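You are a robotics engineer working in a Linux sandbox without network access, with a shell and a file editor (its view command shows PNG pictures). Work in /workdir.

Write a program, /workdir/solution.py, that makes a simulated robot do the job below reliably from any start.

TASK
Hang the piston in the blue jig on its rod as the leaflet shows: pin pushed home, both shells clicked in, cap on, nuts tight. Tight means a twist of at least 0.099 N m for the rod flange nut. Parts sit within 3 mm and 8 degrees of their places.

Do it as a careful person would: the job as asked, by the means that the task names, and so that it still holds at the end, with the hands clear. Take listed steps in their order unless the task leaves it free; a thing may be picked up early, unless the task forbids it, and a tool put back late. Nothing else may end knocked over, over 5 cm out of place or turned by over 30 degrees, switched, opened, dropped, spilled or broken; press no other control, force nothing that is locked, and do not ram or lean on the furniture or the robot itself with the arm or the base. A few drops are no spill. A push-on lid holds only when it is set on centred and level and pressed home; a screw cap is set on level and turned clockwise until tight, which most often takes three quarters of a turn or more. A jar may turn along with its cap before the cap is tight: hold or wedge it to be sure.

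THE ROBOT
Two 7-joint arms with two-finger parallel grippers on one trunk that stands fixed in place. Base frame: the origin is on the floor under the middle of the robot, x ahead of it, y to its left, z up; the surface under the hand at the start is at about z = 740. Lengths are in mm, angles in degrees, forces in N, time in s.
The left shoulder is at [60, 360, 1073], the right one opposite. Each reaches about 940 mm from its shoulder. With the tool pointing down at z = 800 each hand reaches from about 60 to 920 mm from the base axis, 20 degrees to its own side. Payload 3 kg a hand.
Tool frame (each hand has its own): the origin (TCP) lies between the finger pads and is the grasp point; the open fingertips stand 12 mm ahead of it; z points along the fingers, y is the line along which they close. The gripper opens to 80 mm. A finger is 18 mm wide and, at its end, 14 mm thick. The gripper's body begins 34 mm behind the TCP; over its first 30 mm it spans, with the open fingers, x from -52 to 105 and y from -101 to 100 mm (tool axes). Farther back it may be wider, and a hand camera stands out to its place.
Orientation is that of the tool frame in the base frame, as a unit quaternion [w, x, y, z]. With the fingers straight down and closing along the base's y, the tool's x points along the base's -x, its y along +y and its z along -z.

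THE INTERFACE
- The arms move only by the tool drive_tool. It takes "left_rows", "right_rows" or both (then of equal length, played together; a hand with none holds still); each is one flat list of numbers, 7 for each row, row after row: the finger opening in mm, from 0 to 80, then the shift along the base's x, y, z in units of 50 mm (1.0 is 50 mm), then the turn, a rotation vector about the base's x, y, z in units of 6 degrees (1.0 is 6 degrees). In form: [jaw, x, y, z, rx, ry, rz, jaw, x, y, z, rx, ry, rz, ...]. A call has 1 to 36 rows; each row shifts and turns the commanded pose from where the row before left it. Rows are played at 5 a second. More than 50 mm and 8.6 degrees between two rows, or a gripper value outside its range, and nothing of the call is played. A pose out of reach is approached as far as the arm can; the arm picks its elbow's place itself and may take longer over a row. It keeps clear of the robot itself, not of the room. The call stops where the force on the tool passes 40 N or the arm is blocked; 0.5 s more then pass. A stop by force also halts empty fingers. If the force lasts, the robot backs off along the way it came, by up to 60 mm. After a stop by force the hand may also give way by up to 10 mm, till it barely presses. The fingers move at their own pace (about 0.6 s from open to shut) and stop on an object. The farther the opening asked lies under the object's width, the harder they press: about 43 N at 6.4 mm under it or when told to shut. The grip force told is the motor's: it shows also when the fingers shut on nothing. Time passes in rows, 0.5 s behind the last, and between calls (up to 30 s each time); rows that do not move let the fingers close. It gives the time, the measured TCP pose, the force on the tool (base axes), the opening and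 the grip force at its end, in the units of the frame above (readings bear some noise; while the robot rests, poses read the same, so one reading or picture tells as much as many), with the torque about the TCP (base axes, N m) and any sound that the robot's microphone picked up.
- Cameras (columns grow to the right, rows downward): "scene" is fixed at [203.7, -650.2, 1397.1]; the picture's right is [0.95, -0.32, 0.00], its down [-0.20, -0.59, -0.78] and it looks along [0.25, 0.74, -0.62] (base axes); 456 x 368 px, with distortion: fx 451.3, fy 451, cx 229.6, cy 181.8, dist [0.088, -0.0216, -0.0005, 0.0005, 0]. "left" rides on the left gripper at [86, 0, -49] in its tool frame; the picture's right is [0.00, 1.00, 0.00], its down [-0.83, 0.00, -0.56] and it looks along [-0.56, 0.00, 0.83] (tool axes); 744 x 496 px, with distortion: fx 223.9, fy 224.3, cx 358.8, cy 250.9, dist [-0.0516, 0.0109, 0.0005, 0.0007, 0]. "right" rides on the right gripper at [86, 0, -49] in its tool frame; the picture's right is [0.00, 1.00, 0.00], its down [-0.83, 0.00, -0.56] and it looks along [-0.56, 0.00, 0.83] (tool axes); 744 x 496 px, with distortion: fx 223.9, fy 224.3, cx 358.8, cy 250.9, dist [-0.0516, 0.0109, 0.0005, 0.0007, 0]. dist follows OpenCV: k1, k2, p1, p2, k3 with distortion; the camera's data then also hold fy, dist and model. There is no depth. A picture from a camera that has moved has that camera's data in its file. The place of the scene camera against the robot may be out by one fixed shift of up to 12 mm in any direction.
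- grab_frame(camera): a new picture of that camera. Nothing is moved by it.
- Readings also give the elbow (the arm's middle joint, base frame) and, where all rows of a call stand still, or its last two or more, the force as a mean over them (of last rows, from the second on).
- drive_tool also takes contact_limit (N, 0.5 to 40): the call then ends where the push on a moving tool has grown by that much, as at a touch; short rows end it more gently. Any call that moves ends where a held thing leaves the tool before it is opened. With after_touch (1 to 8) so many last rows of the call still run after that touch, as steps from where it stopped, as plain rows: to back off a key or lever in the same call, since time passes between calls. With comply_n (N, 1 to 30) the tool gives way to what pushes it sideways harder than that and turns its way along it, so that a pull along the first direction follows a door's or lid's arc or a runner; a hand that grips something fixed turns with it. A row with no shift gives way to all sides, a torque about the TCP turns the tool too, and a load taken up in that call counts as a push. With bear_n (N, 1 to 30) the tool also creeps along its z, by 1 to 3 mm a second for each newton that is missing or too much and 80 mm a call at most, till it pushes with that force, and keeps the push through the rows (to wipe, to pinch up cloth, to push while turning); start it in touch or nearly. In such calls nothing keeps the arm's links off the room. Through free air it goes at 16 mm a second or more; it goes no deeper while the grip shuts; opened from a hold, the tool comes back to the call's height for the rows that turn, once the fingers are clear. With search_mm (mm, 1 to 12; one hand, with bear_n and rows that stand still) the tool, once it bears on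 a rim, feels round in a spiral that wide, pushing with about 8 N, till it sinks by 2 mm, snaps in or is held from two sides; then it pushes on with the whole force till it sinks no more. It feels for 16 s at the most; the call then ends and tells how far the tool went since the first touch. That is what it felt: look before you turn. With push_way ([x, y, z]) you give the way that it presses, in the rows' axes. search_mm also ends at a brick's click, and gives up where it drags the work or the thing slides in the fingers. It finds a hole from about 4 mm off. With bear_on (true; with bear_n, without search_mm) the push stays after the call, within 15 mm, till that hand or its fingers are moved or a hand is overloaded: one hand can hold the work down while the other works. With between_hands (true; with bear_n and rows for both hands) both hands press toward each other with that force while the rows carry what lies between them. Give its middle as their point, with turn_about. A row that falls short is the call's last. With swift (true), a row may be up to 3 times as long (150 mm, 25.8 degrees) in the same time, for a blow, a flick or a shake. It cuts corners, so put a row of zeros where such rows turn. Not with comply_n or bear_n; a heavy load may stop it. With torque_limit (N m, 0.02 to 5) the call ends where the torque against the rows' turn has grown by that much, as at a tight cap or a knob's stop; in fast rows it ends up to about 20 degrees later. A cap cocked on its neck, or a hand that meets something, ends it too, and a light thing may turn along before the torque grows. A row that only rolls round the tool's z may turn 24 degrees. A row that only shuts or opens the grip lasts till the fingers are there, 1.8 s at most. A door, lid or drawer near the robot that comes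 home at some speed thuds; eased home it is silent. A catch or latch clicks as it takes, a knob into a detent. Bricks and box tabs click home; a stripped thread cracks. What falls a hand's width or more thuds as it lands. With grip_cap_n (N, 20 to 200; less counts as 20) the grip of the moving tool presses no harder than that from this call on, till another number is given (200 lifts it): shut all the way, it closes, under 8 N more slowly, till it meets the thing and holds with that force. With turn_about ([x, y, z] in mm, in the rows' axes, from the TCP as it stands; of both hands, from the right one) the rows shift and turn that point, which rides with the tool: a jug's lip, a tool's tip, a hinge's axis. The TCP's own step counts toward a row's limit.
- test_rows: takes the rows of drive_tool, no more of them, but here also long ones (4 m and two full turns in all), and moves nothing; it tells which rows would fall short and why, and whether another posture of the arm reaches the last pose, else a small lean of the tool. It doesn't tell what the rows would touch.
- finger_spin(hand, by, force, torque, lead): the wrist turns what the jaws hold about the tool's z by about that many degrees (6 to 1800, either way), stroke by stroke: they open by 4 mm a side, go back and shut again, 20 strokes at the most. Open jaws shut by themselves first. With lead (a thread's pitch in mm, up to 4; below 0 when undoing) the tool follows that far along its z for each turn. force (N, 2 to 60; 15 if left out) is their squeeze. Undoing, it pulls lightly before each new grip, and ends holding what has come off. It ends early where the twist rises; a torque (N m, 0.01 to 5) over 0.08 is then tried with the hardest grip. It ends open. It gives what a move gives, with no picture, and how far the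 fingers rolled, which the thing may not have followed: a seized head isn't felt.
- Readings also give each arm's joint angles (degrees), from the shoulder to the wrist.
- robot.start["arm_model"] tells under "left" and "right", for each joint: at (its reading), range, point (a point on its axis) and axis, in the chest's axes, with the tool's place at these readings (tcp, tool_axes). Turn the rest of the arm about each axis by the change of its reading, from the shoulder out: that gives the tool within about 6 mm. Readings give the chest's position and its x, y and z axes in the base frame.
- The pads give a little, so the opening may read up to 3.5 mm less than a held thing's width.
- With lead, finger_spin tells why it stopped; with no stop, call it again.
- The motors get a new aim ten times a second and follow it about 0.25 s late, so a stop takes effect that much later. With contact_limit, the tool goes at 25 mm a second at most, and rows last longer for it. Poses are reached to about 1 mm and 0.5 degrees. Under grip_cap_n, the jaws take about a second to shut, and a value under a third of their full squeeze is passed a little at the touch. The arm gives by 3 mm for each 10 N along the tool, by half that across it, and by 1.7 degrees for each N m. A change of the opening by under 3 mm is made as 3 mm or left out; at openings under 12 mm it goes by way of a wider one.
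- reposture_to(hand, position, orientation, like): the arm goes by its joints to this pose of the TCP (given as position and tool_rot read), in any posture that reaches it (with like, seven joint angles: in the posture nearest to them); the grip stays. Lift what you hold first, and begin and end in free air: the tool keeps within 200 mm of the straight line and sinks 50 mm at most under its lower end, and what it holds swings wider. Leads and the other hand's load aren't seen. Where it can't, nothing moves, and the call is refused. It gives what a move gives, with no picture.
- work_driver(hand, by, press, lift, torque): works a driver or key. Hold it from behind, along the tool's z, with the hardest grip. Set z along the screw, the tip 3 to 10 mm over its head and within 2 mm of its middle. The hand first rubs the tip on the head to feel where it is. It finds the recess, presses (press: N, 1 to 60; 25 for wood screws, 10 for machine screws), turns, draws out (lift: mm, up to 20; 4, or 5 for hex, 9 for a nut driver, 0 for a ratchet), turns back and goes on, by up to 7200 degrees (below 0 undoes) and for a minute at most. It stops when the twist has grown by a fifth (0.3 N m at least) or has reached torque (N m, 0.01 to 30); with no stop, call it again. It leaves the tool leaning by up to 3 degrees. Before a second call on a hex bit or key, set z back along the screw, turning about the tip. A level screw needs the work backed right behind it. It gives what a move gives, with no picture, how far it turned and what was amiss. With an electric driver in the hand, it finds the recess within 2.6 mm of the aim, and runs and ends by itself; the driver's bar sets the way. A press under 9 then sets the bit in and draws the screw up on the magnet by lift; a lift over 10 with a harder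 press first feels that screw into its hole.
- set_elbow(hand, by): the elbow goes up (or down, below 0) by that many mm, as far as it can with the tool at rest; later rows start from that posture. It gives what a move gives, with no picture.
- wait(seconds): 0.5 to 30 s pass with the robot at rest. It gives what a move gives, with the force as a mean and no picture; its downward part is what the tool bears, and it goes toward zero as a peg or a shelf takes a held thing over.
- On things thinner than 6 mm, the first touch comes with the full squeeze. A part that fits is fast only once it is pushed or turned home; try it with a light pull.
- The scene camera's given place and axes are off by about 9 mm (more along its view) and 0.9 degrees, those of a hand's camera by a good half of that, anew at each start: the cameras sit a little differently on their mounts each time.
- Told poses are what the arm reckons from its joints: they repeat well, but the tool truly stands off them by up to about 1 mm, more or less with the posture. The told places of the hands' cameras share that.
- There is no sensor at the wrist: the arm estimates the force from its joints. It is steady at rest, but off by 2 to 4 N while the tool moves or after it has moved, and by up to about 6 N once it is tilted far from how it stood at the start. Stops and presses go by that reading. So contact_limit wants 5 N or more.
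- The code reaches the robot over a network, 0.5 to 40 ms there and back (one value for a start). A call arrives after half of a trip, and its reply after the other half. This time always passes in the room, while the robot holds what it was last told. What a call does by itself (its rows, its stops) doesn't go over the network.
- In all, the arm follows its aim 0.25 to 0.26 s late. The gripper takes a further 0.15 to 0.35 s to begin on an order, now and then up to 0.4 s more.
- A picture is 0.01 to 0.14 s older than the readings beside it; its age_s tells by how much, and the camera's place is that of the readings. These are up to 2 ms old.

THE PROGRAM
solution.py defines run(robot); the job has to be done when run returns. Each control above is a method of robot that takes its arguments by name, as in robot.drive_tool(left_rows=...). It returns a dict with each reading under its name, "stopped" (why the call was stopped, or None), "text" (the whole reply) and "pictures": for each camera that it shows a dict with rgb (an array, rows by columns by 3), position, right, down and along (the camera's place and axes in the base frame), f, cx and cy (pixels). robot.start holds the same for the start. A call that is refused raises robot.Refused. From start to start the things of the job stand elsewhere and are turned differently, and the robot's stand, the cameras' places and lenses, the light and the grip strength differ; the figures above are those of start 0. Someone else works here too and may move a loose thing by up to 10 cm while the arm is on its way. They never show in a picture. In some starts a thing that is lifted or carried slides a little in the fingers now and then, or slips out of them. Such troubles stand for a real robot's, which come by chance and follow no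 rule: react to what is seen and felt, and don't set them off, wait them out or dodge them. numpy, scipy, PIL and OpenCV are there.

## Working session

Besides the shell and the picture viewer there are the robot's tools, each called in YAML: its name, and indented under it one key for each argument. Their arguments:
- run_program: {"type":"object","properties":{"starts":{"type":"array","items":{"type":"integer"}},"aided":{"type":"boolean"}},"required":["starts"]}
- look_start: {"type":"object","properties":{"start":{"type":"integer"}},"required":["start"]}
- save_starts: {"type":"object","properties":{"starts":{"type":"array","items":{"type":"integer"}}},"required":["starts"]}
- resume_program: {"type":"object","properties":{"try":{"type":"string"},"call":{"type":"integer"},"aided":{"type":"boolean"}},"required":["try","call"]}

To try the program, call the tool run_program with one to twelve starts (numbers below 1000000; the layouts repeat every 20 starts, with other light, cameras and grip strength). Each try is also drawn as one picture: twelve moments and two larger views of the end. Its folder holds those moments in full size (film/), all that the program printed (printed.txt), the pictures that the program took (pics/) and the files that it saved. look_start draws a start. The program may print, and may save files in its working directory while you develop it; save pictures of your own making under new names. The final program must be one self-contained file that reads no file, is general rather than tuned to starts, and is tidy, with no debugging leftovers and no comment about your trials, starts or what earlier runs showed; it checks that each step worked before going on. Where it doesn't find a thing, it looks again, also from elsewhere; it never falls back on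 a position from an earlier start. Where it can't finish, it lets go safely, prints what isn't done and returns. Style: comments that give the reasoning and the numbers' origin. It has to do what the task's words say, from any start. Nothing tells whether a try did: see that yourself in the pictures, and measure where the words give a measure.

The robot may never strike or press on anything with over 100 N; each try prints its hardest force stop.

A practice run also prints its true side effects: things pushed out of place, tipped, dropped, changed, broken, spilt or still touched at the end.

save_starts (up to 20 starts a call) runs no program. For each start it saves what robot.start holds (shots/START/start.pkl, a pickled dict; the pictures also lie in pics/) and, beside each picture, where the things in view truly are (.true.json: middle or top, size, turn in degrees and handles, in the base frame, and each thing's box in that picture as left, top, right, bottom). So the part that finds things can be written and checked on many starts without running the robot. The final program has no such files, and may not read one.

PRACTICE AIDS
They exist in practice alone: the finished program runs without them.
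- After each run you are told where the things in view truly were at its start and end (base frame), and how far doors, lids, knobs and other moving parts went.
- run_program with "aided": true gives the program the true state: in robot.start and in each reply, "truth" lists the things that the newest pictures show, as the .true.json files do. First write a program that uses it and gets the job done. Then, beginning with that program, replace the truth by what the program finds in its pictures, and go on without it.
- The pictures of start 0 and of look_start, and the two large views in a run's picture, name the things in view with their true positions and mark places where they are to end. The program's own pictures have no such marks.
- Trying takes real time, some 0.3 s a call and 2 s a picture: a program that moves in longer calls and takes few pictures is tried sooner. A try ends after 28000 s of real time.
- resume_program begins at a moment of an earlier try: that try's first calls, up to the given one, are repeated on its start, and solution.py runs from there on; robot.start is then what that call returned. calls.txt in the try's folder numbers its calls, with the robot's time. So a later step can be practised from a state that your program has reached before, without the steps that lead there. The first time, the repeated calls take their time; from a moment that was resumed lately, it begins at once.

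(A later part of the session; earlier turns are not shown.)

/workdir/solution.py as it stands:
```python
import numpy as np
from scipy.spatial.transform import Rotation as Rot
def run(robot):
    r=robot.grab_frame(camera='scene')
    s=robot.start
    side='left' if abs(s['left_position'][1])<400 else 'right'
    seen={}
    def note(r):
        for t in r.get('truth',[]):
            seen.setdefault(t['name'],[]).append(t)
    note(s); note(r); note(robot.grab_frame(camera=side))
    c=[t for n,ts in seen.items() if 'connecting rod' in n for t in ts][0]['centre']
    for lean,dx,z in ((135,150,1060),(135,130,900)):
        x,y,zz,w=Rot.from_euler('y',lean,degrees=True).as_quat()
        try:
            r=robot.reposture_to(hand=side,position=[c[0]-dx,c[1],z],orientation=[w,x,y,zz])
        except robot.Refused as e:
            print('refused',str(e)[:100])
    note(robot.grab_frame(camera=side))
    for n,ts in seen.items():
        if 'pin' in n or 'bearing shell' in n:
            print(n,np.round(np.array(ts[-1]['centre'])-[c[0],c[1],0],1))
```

resume_program:
  try: "051_start127"
  call: 513
  aided: true

```text
start 127: the program ran to its end; ended at 1064 s after 5 calls; force stops 0; side effects: none; picture: runs/053_start127/film.png
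truly, at the start (base frame, mm): short connecting rod middle [428.0, 124.0, 751.0], turned -173.0 degrees; short wrist pin middle [581.0, -165.0, 757.0], turned -80.0 degrees; rod cap middle [604.0, 34.0, 754.0], turned -76.0 degrees; copper bearing shell middle [517.0, -89.0, 749.0], turned 87.0 degrees; silver bearing shell middle [431.0, -161.0, 749.0], turned -68.0 degrees; rod flange nut middle [301.0, -154.0, 746.0], turned 7.0 degrees; rod flange nut middle [445.0, -118.0, 746.0], turned 153.0 degrees; shell board middle [588.0, -205.0, 751.0], turned -170.0 degrees; new piston middle [500.0, 0.0, 779.0], turned -180.0 degrees; scrap tray middle [530.0, -430.0, 755.0], turned -90.0 degrees; leaflet middle [784.0, -10.0, 873.0], turned -85.0 degrees
truly, at the end (base frame, mm): short connecting rod middle [500.0, 0.0, 851.0], turned 1.0 degrees; short wrist pin middle [500.0, 0.0, 783.0], turned -88.0 degrees; rod cap middle [500.0, 0.0, 909.0], turned -179.0 degrees; copper bearing shell middle [500.0, 0.0, 884.0], turned 0.0 degrees; silver bearing shell middle [500.0, 0.0, 906.0], turned 1.0 degrees; rod flange nut middle [499.0, 30.0, 929.0], turned 82.0 degrees; rod flange nut middle [500.0, -30.0, 929.0], turned -156.0 degrees; new piston middle [500.0, 0.0, 779.0], turned -178.0 degrees; pump cover middle [350.0, -695.0, 755.0], turned -90.0 degrees; hex key middle [350.0, -835.0, 788.0], turned -90.0 degrees; wear plate middle [350.0, -545.0, 743.0], turned -90.0 degrees; cover screw middle [462.0, -760.0, 766.0], turned -90.0 degrees; key block middle [350.0, -835.0, 760.0], turned -90.0 degrees; new gear middle [515.0, -767.0, 783.0], turned -90.0 degrees; cover screw middle [462.0, -830.0, 766.0], turned -90.0 degrees; gear block middle [490.0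, -795.0, 755.0], turned -90.0 degrees
copper bearing shell [  0.   0. 884.]
silver bearing shell [  0.   0. 906.]
short wrist pin [  0.   0. 783.]
```

resume_program:
  try: "051_start126"
  call: 460
  aided: true

```text
start 126: the program ran to its end; ended at 984 s after 5 calls; force stops 0; side effects: none; picture: runs/054_start126/film.png
truly, at the start (base frame, mm): short connecting rod middle [567.0, 246.0, 751.0], turned -160.0 degrees; short wrist pin middle [618.0, -73.0, 757.0], turned -71.0 degrees; rod cap middle [474.0, 336.0, 754.0], turned 99.0 degrees; copper bearing shell middle [433.0, -2.0, 749.0], turned 155.0 degrees; silver bearing shell middle [597.0, -155.0, 755.0], turned -143.0 degrees; rod flange nut middle [514.0, 70.0, 746.0], turned 9.0 degrees; rod flange nut middle [392.0, -137.0, 746.0], turned 13.0 degrees; shell board middle [631.0, -111.0, 751.0], turned -161.0 degrees; scrap tray middle [630.0, -330.0, 755.0], turned -90.0 degrees; new piston middle [600.0, 100.0, 779.0], turned -180.0 degrees; wear plate middle [450.0, -445.0, 743.0], turned -90.0 degrees
truly, at the end (base frame, mm): short connecting rod middle [600.0, 100.0, 851.0], turned 0.0 degrees; short wrist pin middle [599.0, 100.0, 783.0], turned 88.0 degrees; rod cap middle [600.0, 100.0, 909.0], turned 0.0 degrees; copper bearing shell middle [600.0, 100.0, 884.0], turned 179.0 degrees; silver bearing shell middle [600.0, 100.0, 906.0], turned 180.0 degrees; rod flange nut middle [600.0, 70.0, 929.0], turned -96.0 degrees; rod flange nut middle [600.0, 130.0, 929.0], turned 82.0 degrees; new piston middle [600.0, 100.0, 779.0], turned 178.0 degrees; hex key middle [450.0, -735.0, 788.0], turned -90.0 degrees; key block middle [450.0, -735.0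, 760.0], turned -90.0 degrees; pump cover middle [450.0, -595.0, 755.0], turned -90.0 degrees; shell board middle [636.0, -109.0, 751.0], turned -158.0 degrees; cover screw middle [562.0, -660.0, 766.0], turned -90.0 degrees; cover screw middle [562.0, -730.0, 766.0], turned -90.0 degrees; wear plate middle [450.0, -445.0, 743.0], turned -90.0 degrees; gear block middle [590.0, -695.0, 755.0], turned -90.0 degrees
short wrist pin [ -1.   0. 783.]
copper bearing shell [  0.   0. 884.]
silver bearing shell [  0.   0. 906.]
```

resume_program:
  try: "051_start125"
  call: 785
  aided: true

```text
start 125: the program ran to its end; ended at 1449 s after 5 calls; force stops 0; side effects: none; picture: runs/055_start125/film.png
truly, at the start (base frame, mm): short connecting rod middle [481.0, 183.0, 751.0], turned -163.0 degrees; short wrist pin middle [513.0, -53.0, 757.0], turned -93.0 degrees; rod cap middle [630.0, 241.0, 754.0], turned -7.0 degrees; copper bearing shell middle [579.0, -267.0, 749.0], turned 9.0 degrees; silver bearing shell middle [355.0, -63.0, 749.0], turned 59.0 degrees; rod flange nut middle [666.0, -12.0, 746.0], turned 4.0 degrees; rod flange nut middle [614.0, 71.0, 746.0], turned 126.0 degrees; shell board middle [510.0, -93.0, 751.0], turned 177.0 degrees; new piston middle [550.0, 50.0, 779.0], turned -180.0 degrees; scrap tray middle [580.0, -380.0, 755.0], turned -90.0 degrees; leaflet middle [847.0, 18.0, 873.0], turned -86.0 degrees
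truly, at the end (base frame, mm): short connecting rod middle [550.0, 49.0, 851.0], turned 0.0 degrees; short wrist pin middle [550.0, 50.0, 783.0], turned -92.0 degrees; rod cap middle [550.0, 49.0, 909.0], turned -180.0 degrees; copper bearing shell middle [550.0, 49.0, 884.0], turned 180.0 degrees; silver bearing shell middle [550.0, 49.0, 906.0], turned 1.0 degrees; rod flange nut middle [550.0, 19.0, 929.0], turned 26.0 degrees; rod flange nut middle [550.0, 79.0, 929.0], turned 24.0 degrees; new piston middle [550.0, 50.0, 779.0], turned 178.0 degrees; shell board middle [510.0, -91.0, 751.0], turned 179.0 degrees; hex key middle [400.0, -785.0, 788.0], turned -90.0 degrees; pump cover middle [400.0, -645.0, 755.0], turned -90.0 degrees; key block middle [400.0, -785.0, 760.0], turned -90.0 degrees; cover screw middle [512.0, -710.0, 766.0], turned -90.0 degrees; wear plate middle [400.0, -495.0, 743.0], turned -90.0 degrees; cover screw middle [512.0, -780.0, 766.0], turned -90.0 degrees; new gear middle [565.0, -717.0, 783.0], turned -90.0 degrees
short wrist pin [  0.   1. 783.]
copper bearing shell [  0.   0. 884.]
silver bearing shell [  0.   0. 906.]
```

resume_program:
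  try: "051_start122"
  call: 532
  aided: true

```text
start 122: the program ran to its end; ended at 1081 s after 5 calls; force stops 0; side effects: none; picture: runs/056_start122/film.png
truly, at the start (base frame, mm): short connecting rod middle [380.0, 157.0, 751.0], turned -94.0 degrees; short wrist pin middle [414.0, -87.0, 757.0], turned -83.0 degrees; rod cap middle [523.0, 169.0, 754.0], turned -108.0 degrees; copper bearing shell middle [302.0, 68.0, 749.0], turned -92.0 degrees; silver bearing shell middle [559.0, -94.0, 749.0], turned -49.0 degrees; rod flange nut middle [319.0, -184.0, 746.0], turned 50.0 degrees; rod flange nut middle [336.0, -144.0, 746.0], turned -173.0 degrees; leaflet middle [704.0, 46.0, 873.0], turned -89.0 degrees; scrap tray middle [480.0, -380.0, 755.0], turned -90.0 degrees; shell board middle [419.0, -127.0, 751.0], turned -173.0 degrees; new piston middle [450.0, 50.0, 779.0], turned -180.0 degrees; leaflet middle [749.0, -570.0, 873.0], turned -90.0 degrees
truly, at the end (base frame, mm): short connecting rod middle [449.0, 50.0, 851.0], turned -7.0 degrees; short wrist pin middle [450.0, 50.0, 783.0], turned -96.0 degrees; rod cap middle [449.0, 50.0, 909.0], turned -6.0 degrees; copper bearing shell middle [449.0, 50.0, 884.0], turned -5.0 degrees; silver bearing shell middle [449.0, 50.0, 906.0], turned 174.0 degrees; rod flange nut middle [453.0, 80.0, 929.0], turned 138.0 degrees; rod flange nut middle [446.0, 20.0, 929.0], turned -163.0 degrees; new piston middle [450.0, 50.0, 779.0], turned 174.0 degrees; hex key middle [300.0, -785.0, 788.0], turned -90.0 degrees; pump cover middle [300.0, -645.0, 755.0], turned -90.0 degrees; cover screw middle [412.0, -710.0, 766.0], turned -90.0 degrees; shell board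 middle [419.0, -126.0, 751.0], turned -173.0 degrees; key block middle [300.0, -785.0, 760.0], turned -90.0 degrees; new gear middle [465.0, -717.0, 783.0], turned -90.0 degrees; cover screw middle [412.0, -780.0, 766.0], turned -90.0 degrees; gear block middle [440.0, -745.0, 755.0], turned -90.0 degrees
short wrist pin [  1.   0. 783.]
copper bearing shell [  0.   0. 884.]
silver bearing shell [  0.   0. 906.]
```

```bash
cd /workdir && cp dev/solution_final.py solution.py && md5sum solution.py runs/051_start12{0,7}/solution.py runs/050_start118/solution.py && python3 dev/endchk.py 051_start122:450,50 051_start127:500,0
```

```text
b0d5b85835ae1fac60cc7a79eea60601  solution.py
b0d5b85835ae1fac60cc7a79eea60601  runs/051_start120/solution.py
b0d5b85835ae1fac60cc7a79eea60601  runs/051_start127/solution.py
b0d5b85835ae1fac60cc7a79eea60601  runs/050_start118/solution.py
```

View /workdir/dev/v.png

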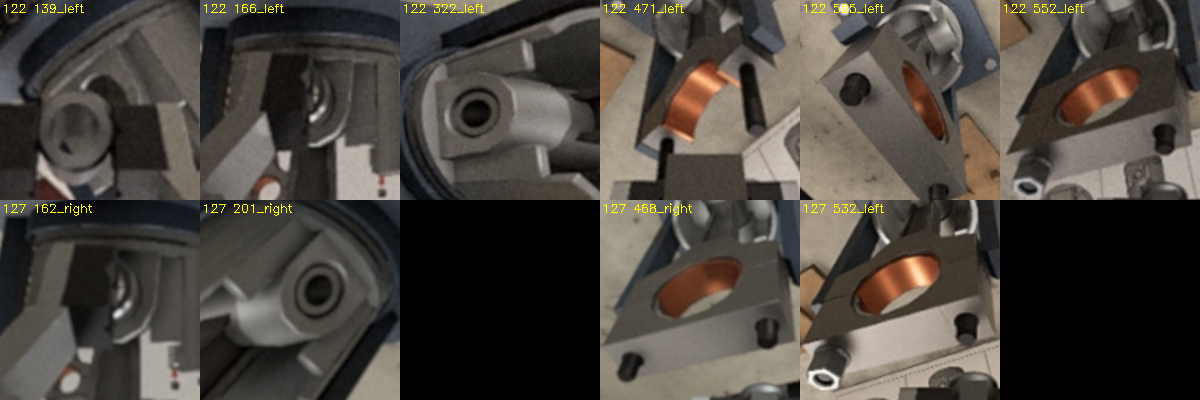

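View /workdir/runs/051_start122/film.png

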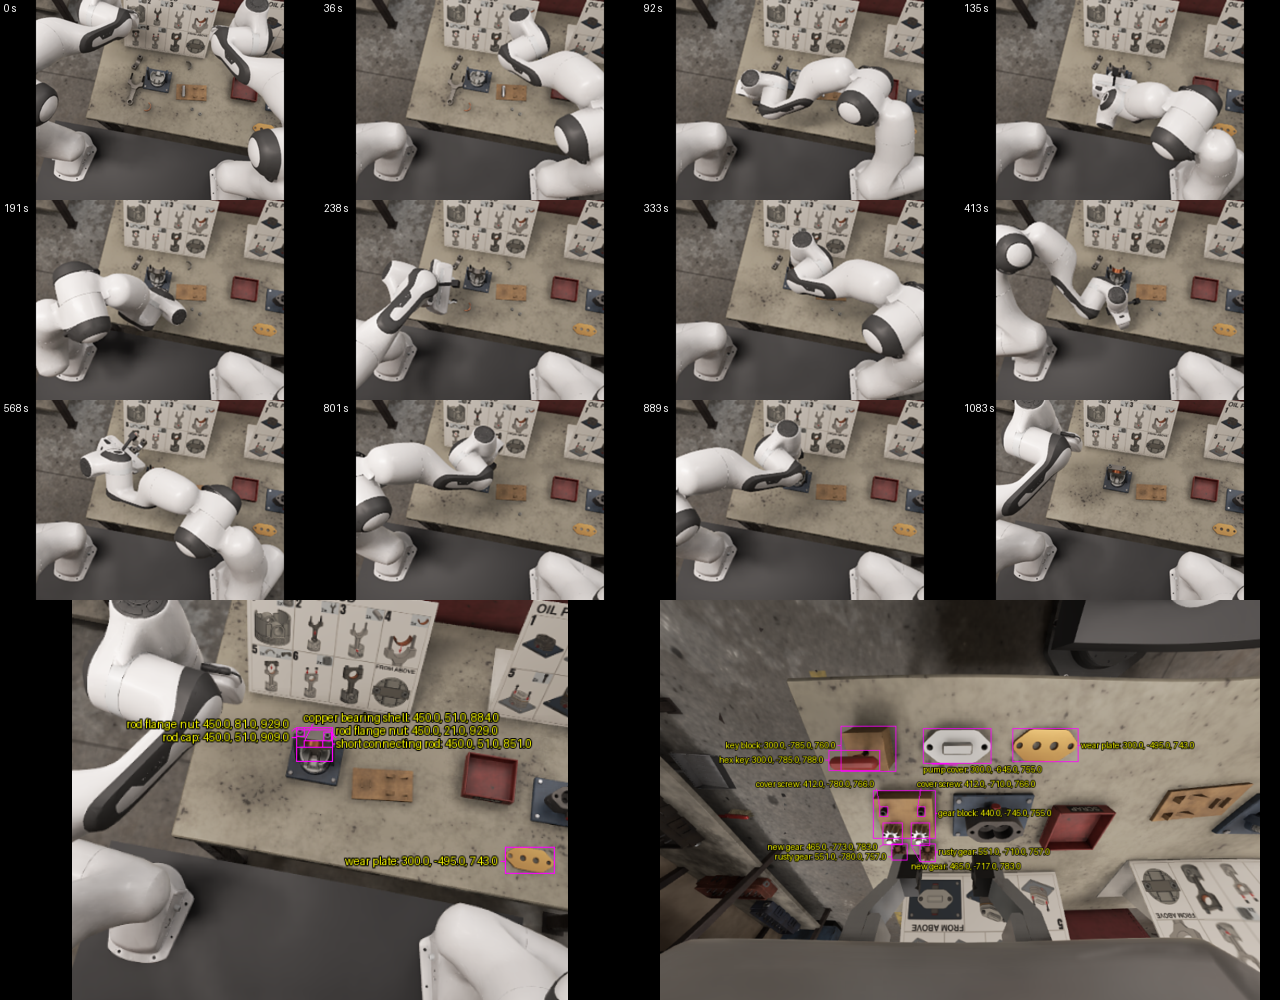

